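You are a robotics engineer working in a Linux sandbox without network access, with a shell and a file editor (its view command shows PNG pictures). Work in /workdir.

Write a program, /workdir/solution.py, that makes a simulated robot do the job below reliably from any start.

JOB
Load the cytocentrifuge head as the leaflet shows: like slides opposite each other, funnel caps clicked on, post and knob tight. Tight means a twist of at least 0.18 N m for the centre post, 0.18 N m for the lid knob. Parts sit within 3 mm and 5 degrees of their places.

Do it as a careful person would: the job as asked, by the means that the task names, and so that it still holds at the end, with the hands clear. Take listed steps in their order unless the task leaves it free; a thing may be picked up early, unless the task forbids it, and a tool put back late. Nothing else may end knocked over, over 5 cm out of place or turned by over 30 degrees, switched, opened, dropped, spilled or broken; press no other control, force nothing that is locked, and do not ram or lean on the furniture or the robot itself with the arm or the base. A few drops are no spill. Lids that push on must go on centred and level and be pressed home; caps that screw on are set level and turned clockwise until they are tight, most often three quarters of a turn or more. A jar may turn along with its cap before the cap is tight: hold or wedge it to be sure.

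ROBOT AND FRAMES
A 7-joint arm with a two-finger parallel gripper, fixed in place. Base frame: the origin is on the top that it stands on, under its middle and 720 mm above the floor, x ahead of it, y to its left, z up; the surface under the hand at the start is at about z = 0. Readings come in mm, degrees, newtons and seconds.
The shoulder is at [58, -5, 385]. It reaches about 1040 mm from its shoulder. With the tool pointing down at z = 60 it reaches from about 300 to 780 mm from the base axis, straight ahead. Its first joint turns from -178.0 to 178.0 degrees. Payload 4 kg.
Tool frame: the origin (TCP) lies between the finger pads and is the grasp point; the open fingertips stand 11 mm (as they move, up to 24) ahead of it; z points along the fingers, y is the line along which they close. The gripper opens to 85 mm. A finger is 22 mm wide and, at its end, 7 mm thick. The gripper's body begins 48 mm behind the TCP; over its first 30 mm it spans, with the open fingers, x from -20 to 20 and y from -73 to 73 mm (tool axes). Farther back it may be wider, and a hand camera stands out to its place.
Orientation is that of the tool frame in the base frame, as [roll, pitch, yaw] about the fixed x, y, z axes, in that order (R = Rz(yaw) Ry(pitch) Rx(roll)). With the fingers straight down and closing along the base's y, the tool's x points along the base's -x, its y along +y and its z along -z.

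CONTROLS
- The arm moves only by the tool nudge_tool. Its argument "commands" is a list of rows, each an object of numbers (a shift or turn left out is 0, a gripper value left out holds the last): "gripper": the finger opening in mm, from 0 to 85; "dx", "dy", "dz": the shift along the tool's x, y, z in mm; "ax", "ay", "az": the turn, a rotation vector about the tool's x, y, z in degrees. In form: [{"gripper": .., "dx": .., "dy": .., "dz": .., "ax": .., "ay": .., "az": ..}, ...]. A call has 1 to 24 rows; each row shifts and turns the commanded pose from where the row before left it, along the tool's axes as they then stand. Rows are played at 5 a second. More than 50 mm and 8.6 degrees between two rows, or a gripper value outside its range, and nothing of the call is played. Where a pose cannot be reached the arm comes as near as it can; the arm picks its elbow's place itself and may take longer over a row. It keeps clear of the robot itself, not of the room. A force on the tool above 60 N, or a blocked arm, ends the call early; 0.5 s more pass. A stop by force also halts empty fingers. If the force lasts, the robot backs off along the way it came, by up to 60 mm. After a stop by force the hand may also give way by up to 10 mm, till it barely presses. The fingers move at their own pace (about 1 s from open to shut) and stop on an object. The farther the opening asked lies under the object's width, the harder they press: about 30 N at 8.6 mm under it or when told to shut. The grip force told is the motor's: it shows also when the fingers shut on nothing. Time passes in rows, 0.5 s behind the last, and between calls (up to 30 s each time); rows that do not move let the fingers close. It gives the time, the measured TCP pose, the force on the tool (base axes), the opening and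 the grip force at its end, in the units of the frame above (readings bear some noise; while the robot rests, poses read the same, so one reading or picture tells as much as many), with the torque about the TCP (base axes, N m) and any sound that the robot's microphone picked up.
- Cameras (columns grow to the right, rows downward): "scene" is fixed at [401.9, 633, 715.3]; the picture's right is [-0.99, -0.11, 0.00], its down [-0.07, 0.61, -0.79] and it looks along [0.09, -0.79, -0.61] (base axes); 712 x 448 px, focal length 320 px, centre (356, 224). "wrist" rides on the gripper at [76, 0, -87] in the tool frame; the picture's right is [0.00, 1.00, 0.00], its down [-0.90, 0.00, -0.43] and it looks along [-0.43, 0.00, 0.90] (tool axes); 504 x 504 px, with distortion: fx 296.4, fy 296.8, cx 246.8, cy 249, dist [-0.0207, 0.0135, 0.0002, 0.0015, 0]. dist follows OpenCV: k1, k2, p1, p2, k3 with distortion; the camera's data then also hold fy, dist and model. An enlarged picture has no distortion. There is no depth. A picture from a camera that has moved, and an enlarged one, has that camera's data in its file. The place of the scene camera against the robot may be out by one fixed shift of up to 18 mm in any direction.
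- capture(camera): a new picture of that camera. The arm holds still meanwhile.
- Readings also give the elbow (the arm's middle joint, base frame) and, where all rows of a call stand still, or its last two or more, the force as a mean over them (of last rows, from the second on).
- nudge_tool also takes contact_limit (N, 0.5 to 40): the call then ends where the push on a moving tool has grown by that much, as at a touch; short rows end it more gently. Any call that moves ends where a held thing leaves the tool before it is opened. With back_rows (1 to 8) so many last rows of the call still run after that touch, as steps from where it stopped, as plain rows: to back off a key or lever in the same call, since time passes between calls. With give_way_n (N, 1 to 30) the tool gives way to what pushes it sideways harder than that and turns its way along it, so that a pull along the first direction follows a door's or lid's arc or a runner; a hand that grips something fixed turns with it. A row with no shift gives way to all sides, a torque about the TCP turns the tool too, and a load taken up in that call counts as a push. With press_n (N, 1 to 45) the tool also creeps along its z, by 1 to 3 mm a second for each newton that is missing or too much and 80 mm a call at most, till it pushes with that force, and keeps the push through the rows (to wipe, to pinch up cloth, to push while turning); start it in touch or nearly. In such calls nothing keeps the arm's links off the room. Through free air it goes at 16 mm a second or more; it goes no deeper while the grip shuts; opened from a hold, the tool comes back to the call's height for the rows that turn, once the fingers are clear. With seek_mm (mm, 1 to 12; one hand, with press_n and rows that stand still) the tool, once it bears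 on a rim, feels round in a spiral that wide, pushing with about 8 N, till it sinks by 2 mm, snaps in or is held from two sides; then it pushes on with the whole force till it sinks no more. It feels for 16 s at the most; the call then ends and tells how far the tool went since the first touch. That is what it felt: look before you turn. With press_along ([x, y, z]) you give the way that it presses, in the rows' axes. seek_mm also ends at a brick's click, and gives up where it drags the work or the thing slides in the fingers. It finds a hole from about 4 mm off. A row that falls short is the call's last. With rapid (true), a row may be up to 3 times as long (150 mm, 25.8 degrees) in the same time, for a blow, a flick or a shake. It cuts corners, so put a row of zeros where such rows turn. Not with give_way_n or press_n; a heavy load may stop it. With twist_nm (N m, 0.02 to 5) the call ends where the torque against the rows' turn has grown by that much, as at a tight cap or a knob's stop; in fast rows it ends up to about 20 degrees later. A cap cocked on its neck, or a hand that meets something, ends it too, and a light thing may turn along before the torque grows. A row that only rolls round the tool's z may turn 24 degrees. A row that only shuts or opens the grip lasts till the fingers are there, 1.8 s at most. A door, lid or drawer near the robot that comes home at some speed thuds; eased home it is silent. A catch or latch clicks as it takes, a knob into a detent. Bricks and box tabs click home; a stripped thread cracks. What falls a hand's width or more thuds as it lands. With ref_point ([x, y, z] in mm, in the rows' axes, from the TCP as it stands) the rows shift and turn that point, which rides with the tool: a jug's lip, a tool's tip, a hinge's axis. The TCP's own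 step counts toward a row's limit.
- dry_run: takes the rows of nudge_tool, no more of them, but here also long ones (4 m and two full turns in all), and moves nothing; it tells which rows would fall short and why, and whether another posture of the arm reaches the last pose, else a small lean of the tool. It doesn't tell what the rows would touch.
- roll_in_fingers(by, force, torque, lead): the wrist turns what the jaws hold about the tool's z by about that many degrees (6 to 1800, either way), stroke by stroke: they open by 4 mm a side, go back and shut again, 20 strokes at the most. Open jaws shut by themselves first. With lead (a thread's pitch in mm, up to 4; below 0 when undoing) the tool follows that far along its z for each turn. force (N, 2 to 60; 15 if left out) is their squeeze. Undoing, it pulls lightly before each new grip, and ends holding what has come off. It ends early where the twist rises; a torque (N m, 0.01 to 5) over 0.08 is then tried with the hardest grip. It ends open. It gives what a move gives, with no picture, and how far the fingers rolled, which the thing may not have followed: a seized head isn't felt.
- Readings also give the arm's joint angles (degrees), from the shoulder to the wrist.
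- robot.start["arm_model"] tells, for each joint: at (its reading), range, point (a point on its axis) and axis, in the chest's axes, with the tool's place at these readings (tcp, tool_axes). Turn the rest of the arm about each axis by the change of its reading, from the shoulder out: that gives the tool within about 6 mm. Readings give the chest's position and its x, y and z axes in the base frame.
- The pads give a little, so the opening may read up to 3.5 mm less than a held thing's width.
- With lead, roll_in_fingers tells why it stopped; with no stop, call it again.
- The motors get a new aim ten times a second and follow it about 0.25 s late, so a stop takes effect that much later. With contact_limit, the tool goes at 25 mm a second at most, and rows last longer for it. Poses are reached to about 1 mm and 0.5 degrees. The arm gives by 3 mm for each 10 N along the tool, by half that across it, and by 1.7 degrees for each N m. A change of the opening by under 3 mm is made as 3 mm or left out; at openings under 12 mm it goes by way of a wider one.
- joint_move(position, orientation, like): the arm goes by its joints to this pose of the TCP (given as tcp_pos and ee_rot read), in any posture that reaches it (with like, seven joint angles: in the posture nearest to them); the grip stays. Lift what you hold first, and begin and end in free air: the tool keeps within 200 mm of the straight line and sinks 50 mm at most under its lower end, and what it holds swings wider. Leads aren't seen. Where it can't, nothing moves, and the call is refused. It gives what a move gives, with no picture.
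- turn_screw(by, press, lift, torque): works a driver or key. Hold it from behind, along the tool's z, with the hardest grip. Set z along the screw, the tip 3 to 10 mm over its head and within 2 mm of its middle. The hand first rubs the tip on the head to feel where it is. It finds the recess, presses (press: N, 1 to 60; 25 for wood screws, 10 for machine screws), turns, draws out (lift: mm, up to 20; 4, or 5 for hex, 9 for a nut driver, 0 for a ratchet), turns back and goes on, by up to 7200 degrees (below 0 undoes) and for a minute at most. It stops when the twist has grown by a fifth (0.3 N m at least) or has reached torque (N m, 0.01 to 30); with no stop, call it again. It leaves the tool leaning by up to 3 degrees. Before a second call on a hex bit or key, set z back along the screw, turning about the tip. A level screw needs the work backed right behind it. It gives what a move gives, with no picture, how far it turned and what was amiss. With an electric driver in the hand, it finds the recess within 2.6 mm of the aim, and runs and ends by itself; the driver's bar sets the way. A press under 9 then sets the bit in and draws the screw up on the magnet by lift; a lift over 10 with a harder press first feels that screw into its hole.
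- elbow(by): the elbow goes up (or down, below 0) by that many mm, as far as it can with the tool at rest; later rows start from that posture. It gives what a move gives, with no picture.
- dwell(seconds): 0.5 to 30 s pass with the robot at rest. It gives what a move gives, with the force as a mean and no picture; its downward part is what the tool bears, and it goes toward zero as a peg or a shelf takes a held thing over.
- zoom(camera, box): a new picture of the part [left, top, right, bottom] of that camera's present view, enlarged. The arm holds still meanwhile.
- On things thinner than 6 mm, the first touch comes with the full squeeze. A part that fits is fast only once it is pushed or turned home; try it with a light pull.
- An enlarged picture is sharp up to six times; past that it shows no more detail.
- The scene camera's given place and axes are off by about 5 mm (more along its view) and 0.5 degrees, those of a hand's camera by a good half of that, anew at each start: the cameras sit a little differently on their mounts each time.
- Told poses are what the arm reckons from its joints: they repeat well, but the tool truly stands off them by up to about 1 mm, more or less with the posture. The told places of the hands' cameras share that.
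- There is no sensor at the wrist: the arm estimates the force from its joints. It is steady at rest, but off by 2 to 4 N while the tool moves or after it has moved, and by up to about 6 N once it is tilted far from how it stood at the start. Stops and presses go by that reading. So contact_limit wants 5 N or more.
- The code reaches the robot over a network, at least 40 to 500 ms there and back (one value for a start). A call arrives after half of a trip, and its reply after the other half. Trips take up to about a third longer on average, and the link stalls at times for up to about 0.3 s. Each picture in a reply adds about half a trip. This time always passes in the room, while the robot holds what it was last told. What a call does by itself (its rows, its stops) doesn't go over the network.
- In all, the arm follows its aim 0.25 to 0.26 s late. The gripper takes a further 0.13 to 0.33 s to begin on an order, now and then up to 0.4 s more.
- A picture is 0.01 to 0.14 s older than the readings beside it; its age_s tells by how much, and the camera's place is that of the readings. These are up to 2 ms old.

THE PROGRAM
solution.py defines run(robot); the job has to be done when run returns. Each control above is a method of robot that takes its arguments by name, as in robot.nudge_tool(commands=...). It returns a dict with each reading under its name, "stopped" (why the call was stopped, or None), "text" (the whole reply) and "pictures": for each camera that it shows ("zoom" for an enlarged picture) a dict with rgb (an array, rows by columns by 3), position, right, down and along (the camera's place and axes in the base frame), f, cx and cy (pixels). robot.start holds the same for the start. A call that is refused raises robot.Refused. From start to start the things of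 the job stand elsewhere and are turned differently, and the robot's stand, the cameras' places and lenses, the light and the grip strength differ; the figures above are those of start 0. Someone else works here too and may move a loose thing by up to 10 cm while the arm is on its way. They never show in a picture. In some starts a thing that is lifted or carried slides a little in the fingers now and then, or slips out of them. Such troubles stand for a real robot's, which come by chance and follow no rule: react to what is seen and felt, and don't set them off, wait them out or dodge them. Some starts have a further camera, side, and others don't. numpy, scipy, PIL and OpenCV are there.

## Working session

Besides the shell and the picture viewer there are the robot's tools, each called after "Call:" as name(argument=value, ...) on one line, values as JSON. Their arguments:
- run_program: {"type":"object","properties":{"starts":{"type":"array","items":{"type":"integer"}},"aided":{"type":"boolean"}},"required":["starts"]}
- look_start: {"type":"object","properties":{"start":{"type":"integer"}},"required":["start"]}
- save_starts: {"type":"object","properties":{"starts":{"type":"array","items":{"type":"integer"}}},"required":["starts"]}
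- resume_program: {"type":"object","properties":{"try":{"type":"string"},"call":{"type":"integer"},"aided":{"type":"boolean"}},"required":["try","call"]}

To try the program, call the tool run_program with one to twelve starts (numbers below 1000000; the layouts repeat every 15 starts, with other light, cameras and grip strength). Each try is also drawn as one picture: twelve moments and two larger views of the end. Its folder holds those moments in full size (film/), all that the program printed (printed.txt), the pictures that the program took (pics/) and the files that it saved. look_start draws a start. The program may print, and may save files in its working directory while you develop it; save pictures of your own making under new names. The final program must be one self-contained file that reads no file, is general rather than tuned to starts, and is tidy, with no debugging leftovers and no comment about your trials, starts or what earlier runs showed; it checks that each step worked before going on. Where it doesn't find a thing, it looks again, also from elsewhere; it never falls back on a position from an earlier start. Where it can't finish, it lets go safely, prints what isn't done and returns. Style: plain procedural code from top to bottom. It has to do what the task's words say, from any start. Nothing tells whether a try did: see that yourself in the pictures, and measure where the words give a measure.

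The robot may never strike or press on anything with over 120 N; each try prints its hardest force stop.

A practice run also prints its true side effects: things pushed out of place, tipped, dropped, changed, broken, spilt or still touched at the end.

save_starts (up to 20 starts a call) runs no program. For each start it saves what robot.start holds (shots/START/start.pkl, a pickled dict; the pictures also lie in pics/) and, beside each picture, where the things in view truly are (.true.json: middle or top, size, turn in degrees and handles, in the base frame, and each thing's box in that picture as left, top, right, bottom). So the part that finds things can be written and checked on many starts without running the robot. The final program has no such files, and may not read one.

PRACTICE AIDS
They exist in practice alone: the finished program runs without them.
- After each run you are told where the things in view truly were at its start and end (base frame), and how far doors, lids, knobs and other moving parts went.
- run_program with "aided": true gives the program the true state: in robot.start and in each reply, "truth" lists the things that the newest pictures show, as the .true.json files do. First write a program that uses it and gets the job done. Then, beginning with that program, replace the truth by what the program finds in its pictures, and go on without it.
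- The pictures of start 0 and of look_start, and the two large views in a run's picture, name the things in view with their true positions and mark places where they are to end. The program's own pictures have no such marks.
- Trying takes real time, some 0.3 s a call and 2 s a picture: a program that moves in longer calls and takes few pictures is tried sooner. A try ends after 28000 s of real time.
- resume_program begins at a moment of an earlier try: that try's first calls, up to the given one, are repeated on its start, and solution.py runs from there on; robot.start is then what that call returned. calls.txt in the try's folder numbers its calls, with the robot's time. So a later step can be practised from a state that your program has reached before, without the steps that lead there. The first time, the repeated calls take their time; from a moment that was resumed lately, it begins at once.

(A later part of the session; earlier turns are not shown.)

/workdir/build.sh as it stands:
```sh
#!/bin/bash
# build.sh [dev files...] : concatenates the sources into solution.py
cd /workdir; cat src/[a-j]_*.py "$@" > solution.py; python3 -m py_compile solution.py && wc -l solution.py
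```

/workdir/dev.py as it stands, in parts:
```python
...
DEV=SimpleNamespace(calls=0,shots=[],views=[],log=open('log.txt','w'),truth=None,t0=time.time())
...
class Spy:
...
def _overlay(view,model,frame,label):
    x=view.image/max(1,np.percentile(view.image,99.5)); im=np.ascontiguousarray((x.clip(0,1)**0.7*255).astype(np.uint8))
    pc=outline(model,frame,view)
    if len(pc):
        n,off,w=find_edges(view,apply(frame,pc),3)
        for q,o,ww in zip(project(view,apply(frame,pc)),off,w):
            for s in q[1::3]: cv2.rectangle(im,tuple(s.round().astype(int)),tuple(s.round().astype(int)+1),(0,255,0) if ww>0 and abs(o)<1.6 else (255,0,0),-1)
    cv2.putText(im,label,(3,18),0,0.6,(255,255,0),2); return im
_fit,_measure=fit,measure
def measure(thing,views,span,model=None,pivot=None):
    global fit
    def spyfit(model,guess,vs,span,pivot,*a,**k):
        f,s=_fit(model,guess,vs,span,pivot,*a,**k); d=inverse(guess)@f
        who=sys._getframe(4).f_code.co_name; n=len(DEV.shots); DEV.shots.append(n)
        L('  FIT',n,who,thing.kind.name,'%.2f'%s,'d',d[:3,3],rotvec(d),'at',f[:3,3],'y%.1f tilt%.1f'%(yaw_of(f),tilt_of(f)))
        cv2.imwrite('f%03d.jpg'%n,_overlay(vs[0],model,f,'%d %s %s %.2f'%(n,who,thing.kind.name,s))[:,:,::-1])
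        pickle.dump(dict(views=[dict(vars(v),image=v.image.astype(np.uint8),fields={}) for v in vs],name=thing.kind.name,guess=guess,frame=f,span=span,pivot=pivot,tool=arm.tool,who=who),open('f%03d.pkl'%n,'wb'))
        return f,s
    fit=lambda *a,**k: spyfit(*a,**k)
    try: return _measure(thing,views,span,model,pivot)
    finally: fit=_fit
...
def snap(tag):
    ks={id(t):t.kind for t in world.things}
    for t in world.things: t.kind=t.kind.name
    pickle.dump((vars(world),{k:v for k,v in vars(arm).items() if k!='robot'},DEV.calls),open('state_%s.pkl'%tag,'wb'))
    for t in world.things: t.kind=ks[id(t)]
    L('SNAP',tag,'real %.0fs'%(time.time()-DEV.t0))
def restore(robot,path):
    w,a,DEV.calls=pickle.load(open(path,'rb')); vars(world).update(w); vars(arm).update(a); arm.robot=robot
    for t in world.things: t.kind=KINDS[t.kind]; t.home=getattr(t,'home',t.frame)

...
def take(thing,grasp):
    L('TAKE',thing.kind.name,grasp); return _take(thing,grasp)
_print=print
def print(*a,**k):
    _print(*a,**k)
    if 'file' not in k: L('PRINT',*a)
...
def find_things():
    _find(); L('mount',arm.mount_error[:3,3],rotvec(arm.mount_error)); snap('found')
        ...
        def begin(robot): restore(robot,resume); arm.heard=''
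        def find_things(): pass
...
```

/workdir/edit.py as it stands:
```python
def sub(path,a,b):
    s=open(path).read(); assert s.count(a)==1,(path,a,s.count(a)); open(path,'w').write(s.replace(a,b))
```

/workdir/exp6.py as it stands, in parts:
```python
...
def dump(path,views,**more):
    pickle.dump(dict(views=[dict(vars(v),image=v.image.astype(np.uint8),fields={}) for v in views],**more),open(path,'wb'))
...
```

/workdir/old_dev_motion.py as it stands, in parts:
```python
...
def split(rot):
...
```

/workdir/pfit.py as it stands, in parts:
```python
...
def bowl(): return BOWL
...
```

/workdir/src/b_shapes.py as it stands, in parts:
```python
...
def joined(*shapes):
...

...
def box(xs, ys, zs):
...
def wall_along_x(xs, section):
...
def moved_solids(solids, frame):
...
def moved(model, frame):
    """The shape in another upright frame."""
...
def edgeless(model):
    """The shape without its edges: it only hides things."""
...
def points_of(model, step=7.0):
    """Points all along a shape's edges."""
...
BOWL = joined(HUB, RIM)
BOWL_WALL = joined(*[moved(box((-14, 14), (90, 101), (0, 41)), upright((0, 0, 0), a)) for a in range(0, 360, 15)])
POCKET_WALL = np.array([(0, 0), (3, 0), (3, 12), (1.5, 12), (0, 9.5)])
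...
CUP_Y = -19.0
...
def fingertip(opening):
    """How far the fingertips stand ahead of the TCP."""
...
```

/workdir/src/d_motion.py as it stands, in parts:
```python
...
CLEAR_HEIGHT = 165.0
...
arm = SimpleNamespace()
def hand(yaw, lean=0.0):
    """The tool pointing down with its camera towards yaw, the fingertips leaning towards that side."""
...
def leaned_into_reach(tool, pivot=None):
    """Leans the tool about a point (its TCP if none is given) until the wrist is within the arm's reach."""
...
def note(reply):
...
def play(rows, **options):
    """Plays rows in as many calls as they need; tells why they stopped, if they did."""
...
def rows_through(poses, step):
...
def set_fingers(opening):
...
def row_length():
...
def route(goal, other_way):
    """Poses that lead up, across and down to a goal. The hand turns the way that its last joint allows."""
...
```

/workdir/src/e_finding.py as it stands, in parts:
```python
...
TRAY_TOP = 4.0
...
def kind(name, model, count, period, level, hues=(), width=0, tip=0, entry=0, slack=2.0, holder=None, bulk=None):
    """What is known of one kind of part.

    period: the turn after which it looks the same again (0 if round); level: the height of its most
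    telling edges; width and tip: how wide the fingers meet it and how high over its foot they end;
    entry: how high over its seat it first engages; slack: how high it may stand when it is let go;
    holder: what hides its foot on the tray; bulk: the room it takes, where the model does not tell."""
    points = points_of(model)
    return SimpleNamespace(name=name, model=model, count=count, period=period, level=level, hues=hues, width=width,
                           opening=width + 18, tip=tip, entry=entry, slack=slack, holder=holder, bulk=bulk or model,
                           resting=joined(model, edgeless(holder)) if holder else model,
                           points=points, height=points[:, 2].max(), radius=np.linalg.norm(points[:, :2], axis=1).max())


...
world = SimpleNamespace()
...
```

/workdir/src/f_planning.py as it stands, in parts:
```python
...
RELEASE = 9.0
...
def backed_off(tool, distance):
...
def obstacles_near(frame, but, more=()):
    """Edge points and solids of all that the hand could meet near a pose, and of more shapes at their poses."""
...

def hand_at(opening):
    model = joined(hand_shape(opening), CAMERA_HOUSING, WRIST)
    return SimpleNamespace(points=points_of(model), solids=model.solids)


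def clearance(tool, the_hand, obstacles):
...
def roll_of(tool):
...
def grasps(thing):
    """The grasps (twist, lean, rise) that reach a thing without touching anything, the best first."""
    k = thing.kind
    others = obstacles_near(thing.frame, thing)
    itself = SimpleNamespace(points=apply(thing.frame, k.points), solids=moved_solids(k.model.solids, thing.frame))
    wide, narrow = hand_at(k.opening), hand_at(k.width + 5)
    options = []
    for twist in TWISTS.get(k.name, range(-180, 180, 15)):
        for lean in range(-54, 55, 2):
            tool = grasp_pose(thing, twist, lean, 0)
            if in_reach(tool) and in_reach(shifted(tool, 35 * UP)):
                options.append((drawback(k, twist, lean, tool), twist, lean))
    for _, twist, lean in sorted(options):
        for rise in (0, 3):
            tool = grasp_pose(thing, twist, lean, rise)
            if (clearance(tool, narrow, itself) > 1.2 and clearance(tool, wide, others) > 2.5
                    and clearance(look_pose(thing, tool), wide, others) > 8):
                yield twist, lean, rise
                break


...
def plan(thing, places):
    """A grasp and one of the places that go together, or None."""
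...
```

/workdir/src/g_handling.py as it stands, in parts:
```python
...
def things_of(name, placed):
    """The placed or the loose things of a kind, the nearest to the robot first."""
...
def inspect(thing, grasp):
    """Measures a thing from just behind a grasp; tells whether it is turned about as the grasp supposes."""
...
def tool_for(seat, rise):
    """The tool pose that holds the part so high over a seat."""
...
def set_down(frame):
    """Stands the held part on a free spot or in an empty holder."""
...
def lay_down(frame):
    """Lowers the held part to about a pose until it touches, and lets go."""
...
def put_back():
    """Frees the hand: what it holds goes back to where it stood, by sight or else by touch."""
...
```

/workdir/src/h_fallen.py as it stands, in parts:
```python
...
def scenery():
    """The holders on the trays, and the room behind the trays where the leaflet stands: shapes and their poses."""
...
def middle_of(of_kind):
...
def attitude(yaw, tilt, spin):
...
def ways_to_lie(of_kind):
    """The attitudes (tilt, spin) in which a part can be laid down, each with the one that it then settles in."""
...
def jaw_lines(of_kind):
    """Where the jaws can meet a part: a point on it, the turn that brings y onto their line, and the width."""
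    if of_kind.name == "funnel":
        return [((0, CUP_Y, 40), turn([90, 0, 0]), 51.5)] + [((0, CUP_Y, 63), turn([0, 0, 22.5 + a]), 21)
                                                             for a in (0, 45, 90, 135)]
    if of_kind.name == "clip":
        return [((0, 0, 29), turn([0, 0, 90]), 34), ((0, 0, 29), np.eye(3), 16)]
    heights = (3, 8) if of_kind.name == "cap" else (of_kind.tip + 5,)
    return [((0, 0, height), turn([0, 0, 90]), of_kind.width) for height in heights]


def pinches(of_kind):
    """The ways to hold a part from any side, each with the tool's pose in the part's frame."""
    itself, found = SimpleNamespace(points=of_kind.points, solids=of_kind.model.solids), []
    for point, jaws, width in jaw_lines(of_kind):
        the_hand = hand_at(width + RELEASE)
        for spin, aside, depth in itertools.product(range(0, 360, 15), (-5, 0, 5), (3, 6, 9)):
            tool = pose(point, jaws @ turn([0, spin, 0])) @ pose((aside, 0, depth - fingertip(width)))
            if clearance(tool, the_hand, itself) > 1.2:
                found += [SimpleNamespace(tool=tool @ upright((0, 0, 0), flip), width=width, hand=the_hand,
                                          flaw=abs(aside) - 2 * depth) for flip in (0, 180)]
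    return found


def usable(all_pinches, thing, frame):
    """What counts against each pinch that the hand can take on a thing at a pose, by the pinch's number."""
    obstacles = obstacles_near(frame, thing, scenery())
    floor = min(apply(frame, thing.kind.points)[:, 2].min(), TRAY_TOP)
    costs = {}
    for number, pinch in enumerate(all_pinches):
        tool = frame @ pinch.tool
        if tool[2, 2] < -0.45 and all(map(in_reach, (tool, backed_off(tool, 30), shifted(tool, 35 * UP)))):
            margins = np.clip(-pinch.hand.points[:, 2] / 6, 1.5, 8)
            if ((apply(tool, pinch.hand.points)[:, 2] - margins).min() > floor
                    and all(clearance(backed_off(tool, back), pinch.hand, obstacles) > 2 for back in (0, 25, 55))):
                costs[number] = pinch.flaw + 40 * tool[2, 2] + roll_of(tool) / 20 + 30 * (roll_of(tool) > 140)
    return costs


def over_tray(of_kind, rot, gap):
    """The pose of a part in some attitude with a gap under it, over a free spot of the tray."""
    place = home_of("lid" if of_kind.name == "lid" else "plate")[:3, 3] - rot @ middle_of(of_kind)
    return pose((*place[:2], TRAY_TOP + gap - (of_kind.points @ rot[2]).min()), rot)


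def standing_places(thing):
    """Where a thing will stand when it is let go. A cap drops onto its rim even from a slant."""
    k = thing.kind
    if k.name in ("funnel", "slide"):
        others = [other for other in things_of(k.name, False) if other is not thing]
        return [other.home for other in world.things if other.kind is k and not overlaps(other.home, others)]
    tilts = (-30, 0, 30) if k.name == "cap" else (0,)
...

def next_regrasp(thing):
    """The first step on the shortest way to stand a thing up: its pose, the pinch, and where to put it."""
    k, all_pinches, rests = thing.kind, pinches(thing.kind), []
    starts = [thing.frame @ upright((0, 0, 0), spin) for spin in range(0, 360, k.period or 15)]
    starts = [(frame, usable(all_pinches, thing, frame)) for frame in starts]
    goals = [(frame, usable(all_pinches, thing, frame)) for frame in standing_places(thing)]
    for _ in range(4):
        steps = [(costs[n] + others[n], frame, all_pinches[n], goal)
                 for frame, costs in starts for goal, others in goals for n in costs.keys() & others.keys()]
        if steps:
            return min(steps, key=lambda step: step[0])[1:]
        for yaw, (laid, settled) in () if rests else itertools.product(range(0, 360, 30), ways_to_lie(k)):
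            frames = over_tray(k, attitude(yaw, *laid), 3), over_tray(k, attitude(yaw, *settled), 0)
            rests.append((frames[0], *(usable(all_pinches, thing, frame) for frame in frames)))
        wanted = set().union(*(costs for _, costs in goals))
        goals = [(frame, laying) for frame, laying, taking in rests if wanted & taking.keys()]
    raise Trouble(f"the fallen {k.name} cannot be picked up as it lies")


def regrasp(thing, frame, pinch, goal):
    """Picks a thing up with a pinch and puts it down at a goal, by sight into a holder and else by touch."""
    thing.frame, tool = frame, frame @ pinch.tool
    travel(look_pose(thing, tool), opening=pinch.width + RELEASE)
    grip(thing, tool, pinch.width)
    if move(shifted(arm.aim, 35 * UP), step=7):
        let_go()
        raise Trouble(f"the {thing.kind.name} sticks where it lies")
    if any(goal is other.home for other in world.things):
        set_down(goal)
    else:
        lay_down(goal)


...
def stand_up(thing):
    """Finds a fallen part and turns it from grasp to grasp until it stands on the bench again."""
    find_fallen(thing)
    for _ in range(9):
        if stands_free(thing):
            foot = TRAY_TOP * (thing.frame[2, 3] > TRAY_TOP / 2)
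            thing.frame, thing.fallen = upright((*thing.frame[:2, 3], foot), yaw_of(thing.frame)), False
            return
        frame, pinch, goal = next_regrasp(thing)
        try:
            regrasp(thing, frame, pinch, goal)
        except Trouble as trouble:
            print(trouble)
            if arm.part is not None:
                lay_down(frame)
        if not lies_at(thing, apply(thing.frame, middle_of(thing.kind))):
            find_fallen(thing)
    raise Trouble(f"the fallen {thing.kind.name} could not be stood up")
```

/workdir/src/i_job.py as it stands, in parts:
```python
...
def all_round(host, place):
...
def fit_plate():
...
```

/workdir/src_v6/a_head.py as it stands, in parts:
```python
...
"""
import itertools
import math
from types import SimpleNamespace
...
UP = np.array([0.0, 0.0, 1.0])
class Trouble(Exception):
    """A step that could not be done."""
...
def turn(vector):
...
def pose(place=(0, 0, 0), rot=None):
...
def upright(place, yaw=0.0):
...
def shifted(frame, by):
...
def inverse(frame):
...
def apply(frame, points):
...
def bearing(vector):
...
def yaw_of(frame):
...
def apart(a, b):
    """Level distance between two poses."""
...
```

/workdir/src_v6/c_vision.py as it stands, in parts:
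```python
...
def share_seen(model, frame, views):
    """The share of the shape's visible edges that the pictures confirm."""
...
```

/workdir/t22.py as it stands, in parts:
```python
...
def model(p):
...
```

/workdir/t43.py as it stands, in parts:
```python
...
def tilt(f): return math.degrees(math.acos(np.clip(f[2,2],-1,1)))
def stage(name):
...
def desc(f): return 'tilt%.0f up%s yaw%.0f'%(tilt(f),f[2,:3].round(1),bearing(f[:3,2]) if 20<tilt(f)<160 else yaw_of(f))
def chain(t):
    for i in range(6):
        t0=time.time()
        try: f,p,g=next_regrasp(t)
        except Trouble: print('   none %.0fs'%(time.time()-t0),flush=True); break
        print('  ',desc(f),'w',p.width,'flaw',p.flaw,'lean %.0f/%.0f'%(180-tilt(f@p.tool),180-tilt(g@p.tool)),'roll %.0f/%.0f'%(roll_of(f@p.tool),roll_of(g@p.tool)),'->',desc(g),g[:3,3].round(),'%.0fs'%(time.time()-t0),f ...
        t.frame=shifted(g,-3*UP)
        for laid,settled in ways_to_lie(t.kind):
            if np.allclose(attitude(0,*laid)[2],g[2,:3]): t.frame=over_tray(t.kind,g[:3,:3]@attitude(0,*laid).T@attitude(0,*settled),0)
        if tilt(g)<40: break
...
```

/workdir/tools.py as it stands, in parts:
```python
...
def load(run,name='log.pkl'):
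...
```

```bash
cd /workdir && python3 - <<'E'
from edit import sub
sub('src/h_fallen.py','''        return [((0, CUP_Y, 40), turn([90, 0, 0]), 51.5)] + [((0, CUP_Y, 63), turn([0, 0, 22.5 + a]), 21)
                                                             for a in (0, 45, 90, 135)]
''','''        return ([((x, CUP_Y, 40), turn([90, 0, 0]), 51.5) for x in (-4, 4)]
                + [((0, CUP_Y, 63), turn([0, 0, flat]), 21) for flat in (22.5, 67.5, 112.5, 157.5)])
''')
E
./build.sh
cat > t48.py <<'E'
from t43 import *
from t34 import loadd
L={**pickle.load(open('lying1.pkl','rb')),**pickle.load(open('lying2.pkl','rb'))}
for p,f in L.items():
    r,n=p.split(':'); d=pickle.load(open(f'runs/032_start{r}/drop{int(n):02d}.pkl','rb'))
    load(f'runs/032_start{r}/state_found.pkl'); stage(d['name']); t=min(things_of(d['name'],False),key=lambda t:apart(t.home,d['home']))
    t.frame=f; t.fallen=True; P=pinches(t.kind)
    print(p,d['name'],apply(f,middle_of(t.kind)).round(),desc(f),'from bowl %.0f'%apart(f,world.bowl.frame),'usable',sum(len(usable(P,t,f@upright((0,0,0),s))) for s in range(0,360,t.kind.period or 15)),flush=True)
    try: f,p,g=next_regrasp(t); print('      ->',desc(g),'flaw',p.flaw,'w',p.width)
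    except Trouble: print('      none')
E
timeout 570 python3 t48.py > o1.txt 2>&1 &
timeout 550 python3 t43.py 0:funnel:81:-62 4:funnel:81:62; wait; cat o1.txt
```

```text
1734 solution.py
0:funnel:81:-62 1076
   tilt81 up[-0.9  0.5  0.2] yaw-60 w 21 flaw -1 lean 8/35 roll 67/6 -> tilt90 up[-1.  -0.2  0. ] yaw30 [277.  70.  20.] 29s
   tilt81 up[-0.9  0.5  0.2] yaw30 w 51.5 flaw -1 lean 44/47 roll 70/80 -> tilt90 up[-0.5 -0.9  0. ] yaw30 [281.  64.  15.] 32s
   tilt90 up[ 0. -1.  0.] yaw30 w 51.5 flaw -18 lean 45/35 roll 104/14 -> tilt90 up[ 1.  -0.2  0. ] yaw-60 [284.  97.  20.] 34s
   tilt81 up[0.9 0.5 0.2] yaw-60 w 21 flaw -1 lean 22/60 roll 70/2 -> tilt0 up[0. 0. 1.] yaw142 [ 891. -217.    4.] 0s
4:funnel:81:62 1076
   tilt81 up[0.9 0.5 0.2] yaw-60 w 21 flaw -7 lean 11/32 roll 76/11 -> tilt90 up[ 1.  -0.2  0. ] yaw30 [558. 148.  20.] 30s
   tilt81 up[0.9 0.5 0.2] yaw30 w 51.5 flaw -1 lean 44/47 roll 96/12 -> tilt90 up[ 0.5 -0.9  0. ] yaw-60 [557. 202.  15.] 29s
   tilt90 up[ 0. -1.  0.] yaw-60 w 21 flaw -7 lean 49/45 roll 115/30 -> tilt0 up[0. 0. 1.] yaw37 [ 279. -400.    4.] 1s
1:1 clip [373. 315.  16.] tilt90 up[-0.2 -1.   0. ] yaw-81 from bowl 400 usable 0
      none
1:2 funnel [863. -57.  18.] tilt90 up[-1.  -0.3  0. ] yaw-83 from bowl 316 usable 0
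      none
1:4 clip [535.  29.  27.] tilt90 up[-0. -1.  0.] yaw-130 from bowl 61 usable 0
      none
1:5 funnel [791. -27.  18.] tilt78 up[0.5 0.9 0.2] yaw-3 from bowl 201 usable 0
      none
1:7 clip [587.  29.  41.] tilt95 up[ 0.  -1.  -0.1] yaw-49 from bowl 61 usable 0
      none
1:8 funnel [715.  21.  11.] tilt81 up[0.9 0.5 0.2] yaw118 from bowl 186 usable 5
      -> tilt90 up[ 1.  -0.2  0. ] yaw30 flaw -7 w 21
1:10 clip [447. 276.  18.] tilt93 up[ 0.2  1.  -0. ] yaw-142 from bowl 315 usable 0
      none
1:11 funnel [774. -74.  20.] tilt90 up[ 0. -1.  0.] yaw153 from bowl 259 usable 74
      -> tilt90 up[-0.5 -0.9  0. ] yaw150 flaw -18 w 21
1:12 cap [545. -84.  24.] tilt180 up[ 0.  0. -1.] yaw-0 from bowl 76 usable 0
      none
51:1 clip [497.  35.   9.] tilt90 up[0. 1. 0.] yaw-168 from bowl 166 usable 13
      -> tilt90 up[0. 1. 0.] yaw120 flaw -7 w 34
51:2 funnel [527. -83.  40.] tilt84 up[-1.   0.1  0.1] yaw119 from bowl 82 usable 0
      none
51:5 clip [422. 148.  33.] tilt0 up[-0. -0.  1.] yaw142 from bowl 257 usable 6
      -> tilt0 up[0. 0. 1.] yaw0 flaw -18 w 16
51:12 cap [ 500. -159.   32.] tilt83 up[-0.   1.   0.1] yaw141 from bowl 77 usable 0
      none
10:1 clip [627.  33.   8.] tilt89 up[0. 1. 0.] yaw175 from bowl 163 usable 10
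      -> tilt90 up[0. 1. 0.] yaw-90 flaw -7 w 34
10:2 funnel [598. -45.  44.] tilt64 up[ 0.9 -0.   0.4] yaw-18 from bowl 48 usable 25
      -> tilt0 up[0. 0. 1.] yaw128 flaw -7 w 21
10:4 clip [327. 316.  13.] tilt90 up[ 0. -1. -0.] yaw131 from bowl 389 usable 0
      none
10:5 funnel [ 763. -130.   19.] tilt90 up[ 0. -1.  0.] yaw15 from bowl 229 usable 62
      -> tilt90 up[-0.5 -0.9  0. ] yaw120 flaw -18 w 51.5
10:7 clip [546. 113.   8.] tilt90 up[-0. -1.  0.] yaw-18 from bowl 179 usable 29
      -> tilt0 up[0. 0. 1.] yaw-150 flaw -1 w 34
10:8 funnel [ 852. -154.   17.] tilt74 up[0.8 0.5 0.3] yaw0 from bowl 320 usable 0
      none
10:10 clip [473. -41.  32.] tilt91 up[ 0.4 -0.9 -0. ] yaw-134 from bowl 44 usable 0
      none
10:11 funnel [ 884. -242.   30.] tilt70 up[ 0.1 -0.9  0.3] yaw60 from bowl 412 usable 0
      none
10:12 cap [ 695. -138.   10.] tilt1 up[0. 0. 1.] yaw165 from bowl 196 usable 532
      -> tilt0 up[0. 0. 1.] yaw-60 flaw -12 w 28
51:6 funnel [ 746. -206.   26.] tilt108 up[-0.  -1.  -0.3] yaw-147 from bowl 336 usable 116
      -> tilt90 up[ 1.  -0.2  0. ] yaw30 flaw -18 w 51.5
51:8 clip [469. -72.  35.] tilt90 up[ 0.6 -0.8  0. ] yaw-39 from bowl 53 usable 0
      none
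51:9 funnel [ 497. -119.   32.] tilt78 up[-0.5  0.9  0.2] yaw89 from bowl 61 usable 0
```

```bash
cd /workdir && python3 - <<'E'
from edit import sub
s=open('src/h_fallen.py').read()
a=s.index('def pinches('); b=s.index('def over_tray(')
s=s[:a]+'''def pinches(of_kind):
    """The sure ways to hold a part from any side, each with the tool's pose in the part's frame."""
    itself, found = SimpleNamespace(points=of_kind.points, solids=of_kind.model.solids), []
    for point, jaws, width in jaw_lines(of_kind):
        for spin, aside, depth in itertools.product(range(0, 360, 15), (-5, 0, 5), (3, 6, 9)):
            tool = pose(point, jaws @ turn([0, spin, 0])) @ pose((aside, 0, depth - fingertip(width)))
            if clearance(tool, hand_at(width + RELEASE), itself) > 1.2:
                found += [SimpleNamespace(tool=tool @ upright((0, 0, 0), flip), width=width, opening=width + RELEASE,
                                          flaw=abs(aside) - 2 * depth) for flip in (0, 180)]
    return found


def opposed(between, tip):
    """Whether jaws that close on these points (in the tool's axes) meet them face to face, behind the tips."""
    low, high = between[:, 1].min(), between[:, 1].max()
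    a, b = between[between[:, 1] < low + 0.8][:, ::2], between[between[:, 1] > high - 0.8][:, ::2]
    offset = np.linalg.norm(np.maximum(a.min(0) - b.max(0), b.min(0) - a.max(0)).clip(0))
    return 7 < high - low < 70 and offset < 0.4 * (high - low) and max(a[:, 1].min(), b[:, 1].min()) < tip - 2


def makeshift_pinches(thing):
    """Any ways to hold a thing from above as it lies. They will do for lifting it out of a tight place."""
    points, found = apply(thing.frame, points_of(thing.kind.model, 2)), []
    along = yaw_of(thing.frame) if abs(thing.frame[2, 2]) > 0.7 else bearing(thing.frame[:3, 2])
    for yaw, lean, rock in itertools.product(range(0, 360, 15), (-40, -20, 0, 20, 40), (-30, -15, 0, 15, 30)):
        rot = hand(along + yaw, lean) @ turn([rock, 0, 0])
        local = points @ rot
        low, high = local.min(0), local.max(0)
        for x, tip in itertools.product(np.arange(low[0], high[0], 7), np.arange(low[2] + 4, high[2], 3)):
            between = local[(np.abs(local[:, 0] - x) < 11) & (local[:, 2] < tip)]
            if len(between) and between[:, 2].min() > tip - 30 and opposed(between, tip):
                width = round(np.ptp(between[:, 1]))
                tool = pose(rot @ (x, between[:, 1].min() + width / 2, tip - fingertip(width)), rot)
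                found.append(SimpleNamespace(tool=inverse(thing.frame) @ tool, width=width, opening=width + 6,
                                             flaw=abs(x - local[:, 0].mean()) / 2 + between[:, 2].min() - tip))
    return found


def usable(all_pinches, thing, frame):
    """What counts against each pinch that the hand can take on a thing at a pose, by the pinch's number."""
    obstacles = obstacles_near(frame, thing, scenery())
    floor = min(apply(frame, thing.kind.points)[:, 2].min(), TRAY_TOP)
    costs = {}
    for number, pinch in enumerate(all_pinches):
        tool, the_hand = frame @ pinch.tool, hand_at(pinch.opening)
        if tool[2, 2] > -0.45 or not all(map(in_reach, (tool, backed_off(tool, 30), shifted(tool, 35 * UP)))):
            continue
        if (apply(tool, the_hand.points)[:, 2] - np.clip(-the_hand.points[:, 2] / 6, 1.5, 8)).min() > floor:
            room = clearance(tool, the_hand, obstacles)
            if room > 0.5 and all(clearance(backed_off(tool, back), the_hand, obstacles) > 0.5 for back in (25, 55)):
                costs[number] = (pinch.flaw + 40 * tool[2, 2] - 5 * min(room, 3)
                                 + roll_of(tool) / 20 + 30 * (roll_of(tool) > 140))
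    return costs


'''+s[b:]
open('src/h_fallen.py','w').write(s)
sub('src/f_planning.py','def hand_at(opening):','@functools.cache\ndef hand_at(opening):')
sub('src/a_head.py','import itertools\n','import functools\nimport itertools\n')
E
python3 --version; ./build.sh
cat > t48.py <<'E'
from t43 import *
L=pickle.load(open(sys.argv[1],'rb'))
for p,f in L.items():
    r,n=p.split(':'); d=pickle.load(open(f'runs/032_start{r}/drop{int(n):02d}.pkl','rb'))
    load(f'runs/032_start{r}/state_found.pkl'); stage(d['name']); t=min(things_of(d['name'],False),key=lambda t:apart(t.home,d['home']))
    t.frame=f; t.fallen=True; t0=time.time(); P=makeshift_pinches(t); t1=time.time(); U=usable(P,t,f)
    print(p,d['name'],apply(f,middle_of(t.kind)).round(),desc(f),'from bowl %.0f'%apart(f,world.bowl.frame),len(P),len(U),'%.0f+%.0fs'%(t1-t0,time.time()-t1),end=' ')
    if U: b=P[min(U,key=U.get)]; print('w',b.width,'y',b.tool[:3,1].round(1),'lean %.0f'%(180-tilt(f@b.tool)),'flaw %.0f'%b.flaw,end='')
    print(flush=True)
E
timeout 570 python3 t48.py lying1.pkl > o1.txt 2>&1 &
timeout 570 python3 t48.py lying2.pkl; wait; cat o1.txt
```

```text
Python 3.13.15
1763 solution.py
10:1 clip [627.  33.   8.] tilt89 up[0. 1. 0.] yaw175 from bowl 163 18349 1359 2+8s w 40 y [ 1.  -0.  -0.3] lean 0 flaw -15
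10:2 funnel [598. -45.  44.] tilt64 up[ 0.9 -0.   0.4] yaw-18 from bowl 48 15064 2028 2+19s w 58 y [ 0.3  0.7 -0.6] lean 0 flaw -26
10:4 clip [327. 316.  13.] tilt90 up[ 0. -1. -0.] yaw131 from bowl 389 18879 403 2+3s w 52 y [-0.  0. -1.] lean 0 flaw -11
10:5 funnel [ 763. -130.   19.] tilt90 up[ 0. -1.  0.] yaw15 from bowl 229 16972 1054 2+8s w 53 y [ 0.5  0.  -0.9] lean 0 flaw -24
10:7 clip [546. 113.   8.] tilt90 up[-0. -1.  0.] yaw-18 from bowl 179 18891 2192 2+9s w 51 y [ 0.9 -0.   0.5] lean 0 flaw -14
10:8 funnel [ 852. -154.   17.] tilt74 up[0.8 0.5 0.3] yaw0 from bowl 320 12814 153 2+1s w 35 y [-0.5  0.8  0. ] lean 20 flaw -19
10:10 clip [473. -41.  32.] tilt91 up[ 0.4 -0.9 -0. ] yaw-134 from bowl 44 17447 510 2+13s w 60 y [ 0.4 -0.1  0.9] lean 25 flaw -20
10:11 funnel [ 884. -242.   30.] tilt70 up[ 0.1 -0.9  0.3] yaw60 from bowl 412 16674 101 2+1s w 23 y [-0.9  0.4 -0.2] lean 30 flaw -22
10:12 cap [ 695. -138.   10.] tilt1 up[0. 0. 1.] yaw165 from bowl 196 11767 634 1+3s w 27 y [-0.  1. -0.] lean 0 flaw -10
51:6 funnel [ 746. -206.   26.] tilt108 up[-0.  -1.  -0.3] yaw-147 from bowl 336 17036 2385 2+6s w 26 y [-1.  0.  0.] lean 0 flaw -27
51:8 clip [469. -72.  35.] tilt90 up[ 0.6 -0.8  0. ] yaw-39 from bowl 53 15838 726 2+12s w 58 y [-0.  0.  1.] lean 20 flaw -19
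51:9 funnel [ 497. -119.   32.] tilt78 up[-0.5  0.9  0.2] yaw89 from bowl 61 15309 65 2+15s w 32 y [-0.8 -0.3 -0.5] lean 20 flaw -17
51:11 funnel [ 809. -223.   16.] tilt81 up[0.6 0.7 0.2] yaw31 from bowl 363 13836 173 2+1s w 64 y [ 0.1 -0.2 -1. ] lean 15 flaw -24
1:1 clip [373. 315.  16.] tilt90 up[-0.2 -1.   0. ] yaw-81 from bowl 400 17989 319 2+4s w 61 y [-0.5  0.1  0.9] lean 0 flaw -16
1:2 funnel [863. -57.  18.] tilt90 up[-1.  -0.3  0. ] yaw-83 from bowl 316 17130 306 2+1s w 37 y [ 0.5 -0.9  0.1] lean 25 flaw -19
1:4 clip [535.  29.  27.] tilt90 up[-0. -1.  0.] yaw-130 from bowl 61 18802 148 2+13s w 52 y [0. 0. 1.] lean 20 flaw -13
1:5 funnel [791. -27.  18.] tilt78 up[0.5 0.9 0.2] yaw-3 from bowl 201 15296 1004 2+7s w 68 y [-0.6  0.5 -0.7] lean 20 flaw -27
1:7 clip [587.  29.  41.] tilt95 up[ 0.  -1.  -0.1] yaw-49 from bowl 61 18457 1724 2+18s w 64 y [-0.3 -0.1  1. ] lean 20 flaw -26
1:8 funnel [715.  21.  11.] tilt81 up[0.9 0.5 0.2] yaw118 from bowl 186 12922 1363 2+6s w 53 y [ 0.4 -0.4 -0.9] lean 0 flaw -28
1:10 clip [447. 276.  18.] tilt93 up[ 0.2  1.  -0. ] yaw-142 from bowl 315 18178 122 2+5s w 62 y [-0.1 -0.3 -1. ] lean 15 flaw -19
1:11 funnel [774. -74.  20.] tilt90 up[ 0. -1.  0.] yaw153 from bowl 259 17016 1437 2+5s w 53 y [-0.5 -0.  -0.9] lean 0 flaw -27
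1:12 cap [545. -84.  24.] tilt180 up[ 0.  0. -1.] yaw-0 from bowl 76 11587 0 1+10s 
51:1 clip [497.  35.   9.] tilt90 up[0. 1. 0.] yaw-168 from bowl 166 18308 1922 2+8s w 65 y [ 0.7  0.  -0.7] lean 0 flaw -16
51:2 funnel [527. -83.  40.] tilt84 up[-1.   0.1  0.1] yaw119 from bowl 82 14733 164 2+16s w 58 y [ 0.   0.7 -0.7] lean 0 flaw -11
51:5 clip [422. 148.  33.] tilt0 up[-0. -0.  1.] yaw142 from bowl 257 13247 2263 2+7s w 38 y [-0.9  0.5  0. ] lean 0 flaw -26
51:12 cap [ 500. -159.   32.] tilt83 up[-0.   1.   0.1] yaw141 from bowl 77 8742 0 1+10s 
```

```bash
cd /workdir && python3 - <<'E'
from edit import sub
s=open('src/h_fallen.py').read()
a=s.index('def opposed('); b=s.index('def usable(')
s=s[:a]+'''def firmness(between, tip):
    """How well jaws hold what lies between them (points in the tool's axes); under 0 if they would not.

    They should meet it broadly, face to face, and behind the fingertips."""
    low, high = between[:, 1].min(), between[:, 1].max()
    a, b = between[between[:, 1] < low + 0.8][:, ::2], between[between[:, 1] > high - 0.8][:, ::2]
    askew = np.linalg.norm(np.maximum(a.min(0) - b.max(0), b.min(0) - a.max(0)).clip(0))
    depth = tip - max(a[:, 1].min(), b[:, 1].min())
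    if not 7 < high - low < 70 or askew > 0.35 * (high - low) or depth < 2:
        return -1
    return 30 - askew + min(depth, 8) + sum(min(np.linalg.norm(np.ptp(c, axis=0)), 12) for c in (a, b))


def makeshift_pinches(thing):
    """Any ways to hold a thing from above as it lies. They will do for lifting it out of a tight place."""
    points, found = apply(thing.frame, points_of(thing.kind.model, 2)), []
    along = yaw_of(thing.frame) if abs(thing.frame[2, 2]) > 0.7 else bearing(thing.frame[:3, 2])
    for yaw, lean, rock in itertools.product(range(0, 360, 15), range(-40, 41, 10), range(-30, 31, 15)):
        rot = hand(along + yaw, lean) @ turn([rock, 0, 0])
        local = points @ rot
        low, high = local.min(0), local.max(0)
        for x, tip in itertools.product(np.linspace(low[0], high[0], 9), low[2] + np.arange(4, 30, 3)):
            between = local[(np.abs(local[:, 0] - x) < 11) & (local[:, 2] < tip)]
            firm = firmness(between, tip) if len(between) else -1
            if firm > 0:
                width = round(np.ptp(between[:, 1]))
                tool = pose(rot @ (x, between[:, 1].min() + width / 2, tip - fingertip(width)), rot)
                found.append(SimpleNamespace(tool=inverse(thing.frame) @ tool, width=width, opening=width + 6,
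                                             flaw=(abs(x - local[:, 0].mean()) + width) / 3 - firm))
    return found


'''+s[b:]
a=s.index('def next_regrasp('); b=s.index('def regrasp(')
s=s[:a]+'''def cheapest_step(all_pinches, starts, goals):
    """The best (pose, pinch, goal) for poses and goals that come with their usable pinches, or None."""
    steps = [(costs[n] + others[n], frame, all_pinches[n], goal)
             for frame, costs in starts for goal, others in goals for n in costs.keys() & others.keys()]
    return min(steps, key=lambda step: step[0])[1:] if steps else None


def righting_step(thing):
    """The first step on the shortest way to stand a thing up with sure pinches, or None."""
    k, all_pinches, rests = thing.kind, pinches(thing.kind), []
    starts = [thing.frame @ upright((0, 0, 0), spin) for spin in range(0, 360, k.period or 15)]
    starts = [(frame, usable(all_pinches, thing, frame)) for frame in starts]
    goals = [(frame, usable(all_pinches, thing, frame)) for frame in standing_places(thing)]
    for _ in range(4):
        step = cheapest_step(all_pinches, starts, goals)
        if step:
            return step
        for yaw, (laid, settled) in () if rests else itertools.product(range(0, 360, 30), ways_to_lie(k)):
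            frames = over_tray(k, attitude(yaw, *laid), 3), over_tray(k, attitude(yaw, *settled), 0)
            rests.append((frames[0], *(usable(all_pinches, thing, frame) for frame in frames)))
        wanted = set().union(*(costs for _, costs in goals))
        goals = [(frame, laying) for frame, laying, taking in rests if wanted & taking.keys()]
    return None


def freeing_step(thing):
    """A step that brings a thing to the free spot on the tray as it lies, or None."""
    all_pinches = makeshift_pinches(thing)
    costs = usable(all_pinches, thing, thing.frame)
    best = [all_pinches[n] for n in sorted(costs, key=costs.get)[:40]]
    goals = [over_tray(thing.kind, turn([0, 0, yaw]) @ thing.frame[:3, :3], 3) for yaw in range(15, 360, 30)]
    return cheapest_step(best, [(thing.frame, usable(best, thing, thing.frame))],
                         [(goal, usable(best, thing, goal)) for goal in goals])


'''+s[b:]
open('src/h_fallen.py','w').write(s)
sub('src/h_fallen.py','''        frame, pinch, goal = next_regrasp(thing)
        try:
            regrasp(thing, frame, pinch, goal)
        except Trouble as trouble:
            print(trouble)
            if arm.part is not None:
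                lay_down(frame)
''','''        step = righting_step(thing) or freeing_step(thing)
        if step is None:
            raise Trouble(f"the fallen {thing.kind.name} cannot be picked up where it lies")
        try:
            regrasp(thing, *step)
        except Trouble as trouble:
            print(trouble)
            if arm.part is not None:
                lay_down(step[0])
''')
sub('src/h_fallen.py','opening=pinch.width + RELEASE)','opening=pinch.opening)')
sub('src/b_shapes.py','''BOWL_WALL = joined(*[moved(box((-14, 14), (90, 101), (0, 41)), upright((0, 0, 0), a)) for a in range(0, 360, 15)])''',
'''BOWL_STAVE = wall_along_x((-14, 14), [(90, 0), (101, 0), (101, 41), (97, 41), (90, 33)])
BOWL_WALL = joined(*[moved(BOWL_STAVE, upright((0, 0, 0), a)) for a in range(0, 360, 15)])''')
E
./build.sh
timeout 570 python3 t48.py lying1.pkl > o1.txt 2>&1 &
timeout 570 python3 t48.py lying2.pkl; wait; cat o1.txt
```

```text
1788 solution.py
10:1 clip [627.  33.   8.] tilt89 up[0. 1. 0.] yaw175 from bowl 163 25760 2319 3+12s w 34 y [ 1. -0. -0.] lean 0 flaw -49
10:2 funnel [598. -45.  44.] tilt64 up[ 0.9 -0.   0.4] yaw-18 from bowl 48 21246 3797 3+28s w 32 y [ 0.  1. -0.] lean 10 flaw -50
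10:4 clip [327. 316.  13.] tilt90 up[ 0. -1. -0.] yaw131 from bowl 389 26818 765 3+5s w 52 y [-0.  0. -1.] lean 10 flaw -45
10:5 funnel [ 763. -130.   19.] tilt90 up[ 0. -1.  0.] yaw15 from bowl 229 23652 2185 3+12s w 14 y [ 1.  0. -0.] lean 30 flaw -51
10:7 clip [546. 113.   8.] tilt90 up[-0. -1.  0.] yaw-18 from bowl 179 26762 3765 3+13s w 9 y [ 1.  -0.3  0. ] lean 18 flaw -54
10:8 funnel [ 852. -154.   17.] tilt74 up[0.8 0.5 0.3] yaw0 from bowl 320 17736 216 3+1s w 8 y [-0.5  0.8 -0.2] lean 20 flaw -45
10:10 clip [473. -41.  32.] tilt91 up[ 0.4 -0.9 -0. ] yaw-134 from bowl 44 24896 1192 3+19s w 7 y [-0.9 -0.4  0. ] lean 10 flaw -56
10:11 funnel [ 884. -242.   30.] tilt70 up[ 0.1 -0.9  0.3] yaw60 from bowl 412 24562 177 3+2s w 18 y [ 0.9 -0.5 -0.1] lean 31 flaw -48
10:12 cap [ 695. -138.   10.] tilt1 up[0. 0. 1.] yaw165 from bowl 196 58802 2407 4+11s w 27 y [-0.  1. -0.] lean 0 flaw -50
51:6 funnel [ 746. -206.   26.] tilt108 up[-0.  -1.  -0.3] yaw-147 from bowl 336 23310 4059 3+9s w 22 y [-1.  0.  0.] lean 0 flaw -50
51:8 clip [469. -72.  35.] tilt90 up[ 0.6 -0.8  0. ] yaw-39 from bowl 53 23454 1824 3+19s w 8 y [ 0.1 -0.2  1. ] lean 18 flaw -45
51:9 funnel [ 497. -119.   32.] tilt78 up[-0.5  0.9  0.2] yaw89 from bowl 61 21402 121 3+23s w 8 y [ 0.7  0.7 -0.2] lean 18 flaw -47
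51:11 funnel [ 809. -223.   16.] tilt81 up[0.6 0.7 0.2] yaw31 from bowl 363 19206 294 3+2s w 8 y [-0.8  0.6  0.3] lean 20 flaw -40
1:1 clip [373. 315.  16.] tilt90 up[-0.2 -1.   0. ] yaw-81 from bowl 400 25570 562 3+6s w 7 y [-0.1 -0.2  1. ] lean 15 flaw -52
1:2 funnel [863. -57.  18.] tilt90 up[-1.  -0.3  0. ] yaw-83 from bowl 316 21854 511 3+2s w 35 y [ 0.5 -0.8  0. ] lean 18 flaw -42
1:4 clip [535.  29.  27.] tilt90 up[-0. -1.  0.] yaw-130 from bowl 61 26846 384 3+19s w 34 y [-1.  0. -0.] lean 20 flaw -45
1:5 funnel [791. -27.  18.] tilt78 up[0.5 0.9 0.2] yaw-3 from bowl 201 21412 1873 3+11s w 22 y [-1.   0.2 -0. ] lean 18 flaw -40
1:7 clip [587.  29.  41.] tilt95 up[ 0.  -1.  -0.1] yaw-49 from bowl 61 26196 3949 3+29s w 8 y [ 1.  -0.2 -0. ] lean 15 flaw -54
1:8 funnel [715.  21.  11.] tilt81 up[0.9 0.5 0.2] yaw118 from bowl 186 17770 2302 3+10s w 35 y [ 0.5 -0.9  0. ] lean 20 flaw -47
1:10 clip [447. 276.  18.] tilt93 up[ 0.2  1.  -0. ] yaw-142 from bowl 315 25176 242 3+7s w 58 y [0. 0. 1.] lean 0 flaw -41
1:11 funnel [774. -74.  20.] tilt90 up[ 0. -1.  0.] yaw153 from bowl 259 23660 3028 3+10s w 22 y [-1. -0. -0.] lean 10 flaw -45
1:12 cap [545. -84.  24.] tilt180 up[ 0.  0. -1.] yaw-0 from bowl 76 58768 0 4+44s 
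51:1 clip [497.  35.   9.] tilt90 up[0. 1. 0.] yaw-168 from bowl 166 25836 3293 3+13s w 34 y [ 1. -0.  0.] lean 0 flaw -49
51:2 funnel [527. -83.  40.] tilt84 up[-1.   0.1  0.1] yaw119 from bowl 82 19156 291 3+22s w 9 y [ 0.2  0.2 -1. ] lean 18 flaw -34
51:5 clip [422. 148.  33.] tilt0 up[-0. -0.  1.] yaw142 from bowl 257 19616 4718 3+14s w 16 y [-0.  1.  0.] lean 0 flaw -54
51:12 cap [ 500. -159.   32.] tilt83 up[-0.   1.   0.1] yaw141 from bowl 77 33320 0 3+40s 
```

```bash
cd /workdir && python3 - <<'E'
from edit import sub
sub('src/h_fallen.py','not 7 < high - low < 70','not 11 < high - low < 70')
sub('src/h_fallen.py','flaw=(abs(x - local[:, 0].mean()) + width) / 3 - firm))','flaw=abs(x - local[:, 0].mean()) / 2 + width / 8 - firm))')
sub('src/h_fallen.py','''    best = [all_pinches[n] for n in sorted(costs, key=costs.get)[:40]]
''','''    best = [all_pinches[n] for n in sorted(costs, key=costs.get)[:300]]
    best = [pinch for pinch in best if clearance(pinch.tool, hand_at(pinch.width + 3), thing.kind) > 0.5][:40]
''')
sub('src/h_fallen.py','''    itself, found = SimpleNamespace(points=of_kind.points, solids=of_kind.model.solids), []
''','''    found = []
''')
sub('src/h_fallen.py','hand_at(width + RELEASE), itself)','hand_at(width + RELEASE), of_kind)')
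sub('src/e_finding.py','''resting=joined(model, edgeless(holder)) if holder else model,
''','''resting=joined(model, edgeless(holder)) if holder else model, solids=model.solids,
''')
sub('src/f_planning.py','''    itself = SimpleNamespace(points=apply(thing.frame, k.points), solids=moved_solids(k.model.solids, thing.frame))
''','')
sub('src/f_planning.py','''clearance(tool, narrow, itself) > 1.2''','''clearance(inverse(thing.frame) @ tool, narrow, k) > 1.2''')
sub('t48.py','''P=makeshift_pinches(t); t1=time.time(); U=usable(P,t,f)''','st=freeing_step(t)')
sub('t48.py',''',len(P),len(U),'%.0f+%.0fs'%(t1-t0,time.time()-t1)''',''','%.0fs'%(time.time()-t0)''')
sub('t48.py','if U: b=P[min(U,key=U.get)];','if st: b=st[1];')
E
./build.sh
timeout 570 python3 t48.py lying1.pkl > o1.txt 2>&1 &
timeout 570 python3 t48.py lying2.pkl | cut -d' ' -f1,2,9-; wait; cat o1.txt | cut -d' ' -f1,2,9-
```

```text
1788 solution.py
10:1 clip tilt89 up[0. 1. 0.] yaw175 from bowl 163 15s w 34 y [ 1. -0. -0.] lean 0 flaw -56
10:2 funnel 0.9 -0.   0.4] yaw-18 from bowl 48 29s w 32 y [ 0.  1. -0.] lean 10 flaw -56
10:4 clip 0. -1. -0.] yaw131 from bowl 389 8s w 52 y [-0.  0. -1.] lean 10 flaw -55
10:5 funnel tilt90 up[ 0. -1.  0.] yaw15 from bowl 229 15s w 52 y [ 0. -0. -1.] lean 0 flaw -55
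10:7 clip up[-0. -1.  0.] yaw-18 from bowl 179 14s w 34 y [ 1. -0. -0.] lean 0 flaw -56
10:8 funnel tilt74 up[0.8 0.5 0.3] yaw0 from bowl 320 4s w 35 y [-0.5  0.8  0. ] lean 20 flaw -47
10:10 clip 0.4 -0.9 -0. ] yaw-134 from bowl 44 19s w 52 y [ 0. -0.  1.] lean 10 flaw -53
10:11 funnel tilt70 up[ 0.1 -0.9  0.3] yaw60 from bowl 412 5s w 22 y [ 0.9 -0.4  0.2] lean 30 flaw -52
10:12 cap tilt1 up[0. 0. 1.] yaw165 from bowl 196 13s w 27 y [-0.  1. -0.] lean 0 flaw -55
51:6 funnel tilt108 up[-0.  -1.  -0.3] yaw-147 from bowl 336 10s w 52 y [-0.  -0.1  1. ] lean 18 flaw -55
51:8 clip 0.6 -0.8  0. ] yaw-39 from bowl 53 18s w 52 y [-0.  0.  1.] lean 20 flaw -55
51:9 funnel tilt78 up[-0.5  0.9  0.2] yaw89 from bowl 61 21s w 22 y [0.7 0.7 0.1] lean 15 flaw -35
51:11 funnel tilt81 up[0.6 0.7 0.2] yaw31 from bowl 363 4s w 68 y [ 0.1  0.1 -1. ] lean 20 flaw -49
1:1 clip -1.   0. ] yaw-81 from bowl 400 9s w 52 y [0. 0. 1.] lean 20 flaw -46
1:2 funnel  -0.3  0. ] yaw-83 from bowl 316 5s w 36 y [ 0.5 -0.8  0. ] lean 18 flaw -53
1:4 clip up[-0. -1.  0.] yaw-130 from bowl 61 20s w 52 y [0. 0. 1.] lean 20 flaw -55
1:5 funnel 0.9 0.2] yaw-3 from bowl 201 13s w 55 y [ 0.1 -0.   1. ] lean 25 flaw -51
1:7 clip up[ 0.  -1.  -0.1] yaw-49 from bowl 61 28s w 52 y [ 0.  -0.1  1. ] lean 10 flaw -55
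1:8 funnel up[0.9 0.5 0.2] yaw118 from bowl 186 12s w 35 y [ 0.5 -0.9  0. ] lean 0 flaw -51
1:10 clip 0.2  1.  -0. ] yaw-142 from bowl 315 9s w 58 y [0. 0. 1.] lean 0 flaw -53
1:11 funnel 0. -1.  0.] yaw153 from bowl 259 11s w 52 y [ 0. -0. -1.] lean 0 flaw -55
1:12 cap 0.  0. -1.] yaw-0 from bowl 76 38s 
51:1 clip tilt90 up[0. 1. 0.] yaw-168 from bowl 166 12s w 34 y [ 1. -0.  0.] lean 10 flaw -56
51:2 funnel   0.1  0.1] yaw119 from bowl 82 19s w 31 y [-0.1 -1.   0. ] lean 10 flaw -38
51:5 clip -0.  1.] yaw142 from bowl 257 14s w 38 y [-0.9  0.5  0. ] lean 10 flaw -57
51:12 cap tilt83 up[-0.   1.   0.1] yaw141 from bowl 77 35s 
```

```bash
cd /workdir && python3 - <<'E'
from edit import sub
sub('dev.py','''    global fit
    def spyfit''','''    global fit
    if sys._getframe(1).f_code.co_name=='rated': return _measure(thing,views,span,model,pivot)
    def spyfit''')
sub('dev.py','''t.home=getattr(t,'home',t.frame)''','''t.home=getattr(t,'home',t.frame); t.fallen=getattr(t,'fallen',False)
    note(robot.start)''')
sub('dev.py','''_print=print
''','''def desc(k,f): return '%s tilt%.0f up%s low%.1f'%(apply(f,middle_of(k)).round(),math.degrees(math.acos(np.clip(f[2,2],-1,1))),np.array2string(f[2,:3],precision=2),apply(f,k.points)[:,2].min())
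_close,_lies,_regrasp=close_views,lies_at,regrasp
def close_views(thing,place):
    DEV.close=_close(thing,place); return DEV.close
def lies_at(thing,place):
    ok=_lies(thing,place); n=len(DEV.shots); DEV.shots.append(n); k=thing.kind; s=share_seen(k.model,thing.frame,DEV.close)
    L('LIES',n,k.name,place.round(),ok,desc(k,thing.frame) if ok else '','%.2f'%s)
    cv2.imwrite('f%03d.jpg'%n,np.hstack([_overlay(v,k.model,thing.frame,'%d lies %s %s %.2f'%(n,k.name,ok,s)) for v in DEV.close])[:,:,::-1])
    pickle.dump(dict(views=[dict(vars(v),fields={}) for v in DEV.close],name=k.name,frame=thing.frame,place=place,white=world.white,things=[(o.kind.name,o.frame,o.home,o.placed) for o in world.things if o is not thing],home=thing.home),open('f%03d.pkl'%n,'wb'))
    return ok
def regrasp(thing,frame,pinch,goal):
    lean=lambda f: math.degrees(math.acos(-(f@pinch.tool)[2,2]))
    L('REGRASP',thing.kind.name,'w',pinch.width,'op',pinch.opening,'flaw %.0f lean %.0f/%.0f ->'%(pinch.flaw,lean(frame),lean(goal)),desc(thing.kind,goal)); return _regrasp(thing,frame,pinch,goal)
_print=print
''')
E
cat > exp7.py <<'E'

# ======== experiment: let go of parts in mid-carry and stand them up again
def drop_on_way(goal,rng):
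    rows=rows_through(route(goal,False),row_length())
    i=int(rng.integers(3,len(rows)-2)); rows[i]['gripper']=float(arm.opening+16)
    thing,arm.part=arm.part,None
    play(rows[:i+2]); arm.aim,arm.aim_known=arm.tool,False
    thing.frame=arm.tool@arm.hold; thing.fallen=True
    set_fingers(0)
PLANS={0:('clip','cap','clip'),1:('funnel','knob','funnel'),2:('cap','post','cap','funnel')}
def run(robot):
  robot=Spy(robot)
  try:
    begin(robot); find_things(); fit_plate(); snap('plate')
    seed=int(abs(robot.start['tcp_pos'][0])*10); rng=np.random.default_rng(seed)
    for name in rng.permutation(['clip','funnel','cap','knob','post']):
        t=things_of(name,False)[0]
        try:
            g=next(grasps(t)); inspect(t,g); take(t,g); home=t.home
            drop_on_way(leaned_into_reach(tool_for(upright(world.bowl.frame[:3,3]+rng.uniform(-40,40,3)*(1,1,0),yaw_of(t.frame)),CLEAR_HEIGHT)),rng)
            print('dropped',name,t.frame[:3,3].round()); snap('dropped'+name)
            stand_up(t); print('stood up',name,t.frame[:3,3].round())
            if name!='funnel':
                host=SimpleNamespace(frame=home)
                g,(h,seat)=plan(t,[(host,np.eye(4)),(host,upright((0,0,0),180))] if t.kind.period else all_round(host,(0,0,0)))
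                inspect(t,g); take(t,g); set_down(home@seat); t.home=home; print('back home',name)
        except (Trouble,TypeError) as e:
            print('FAILED',name,e); put_back(); t.fallen=False
  except Exception: traceback.print_exc(file=sys.stdout)
E
./build.sh dev.py exp7.py
```

```text
1924 solution.py
```

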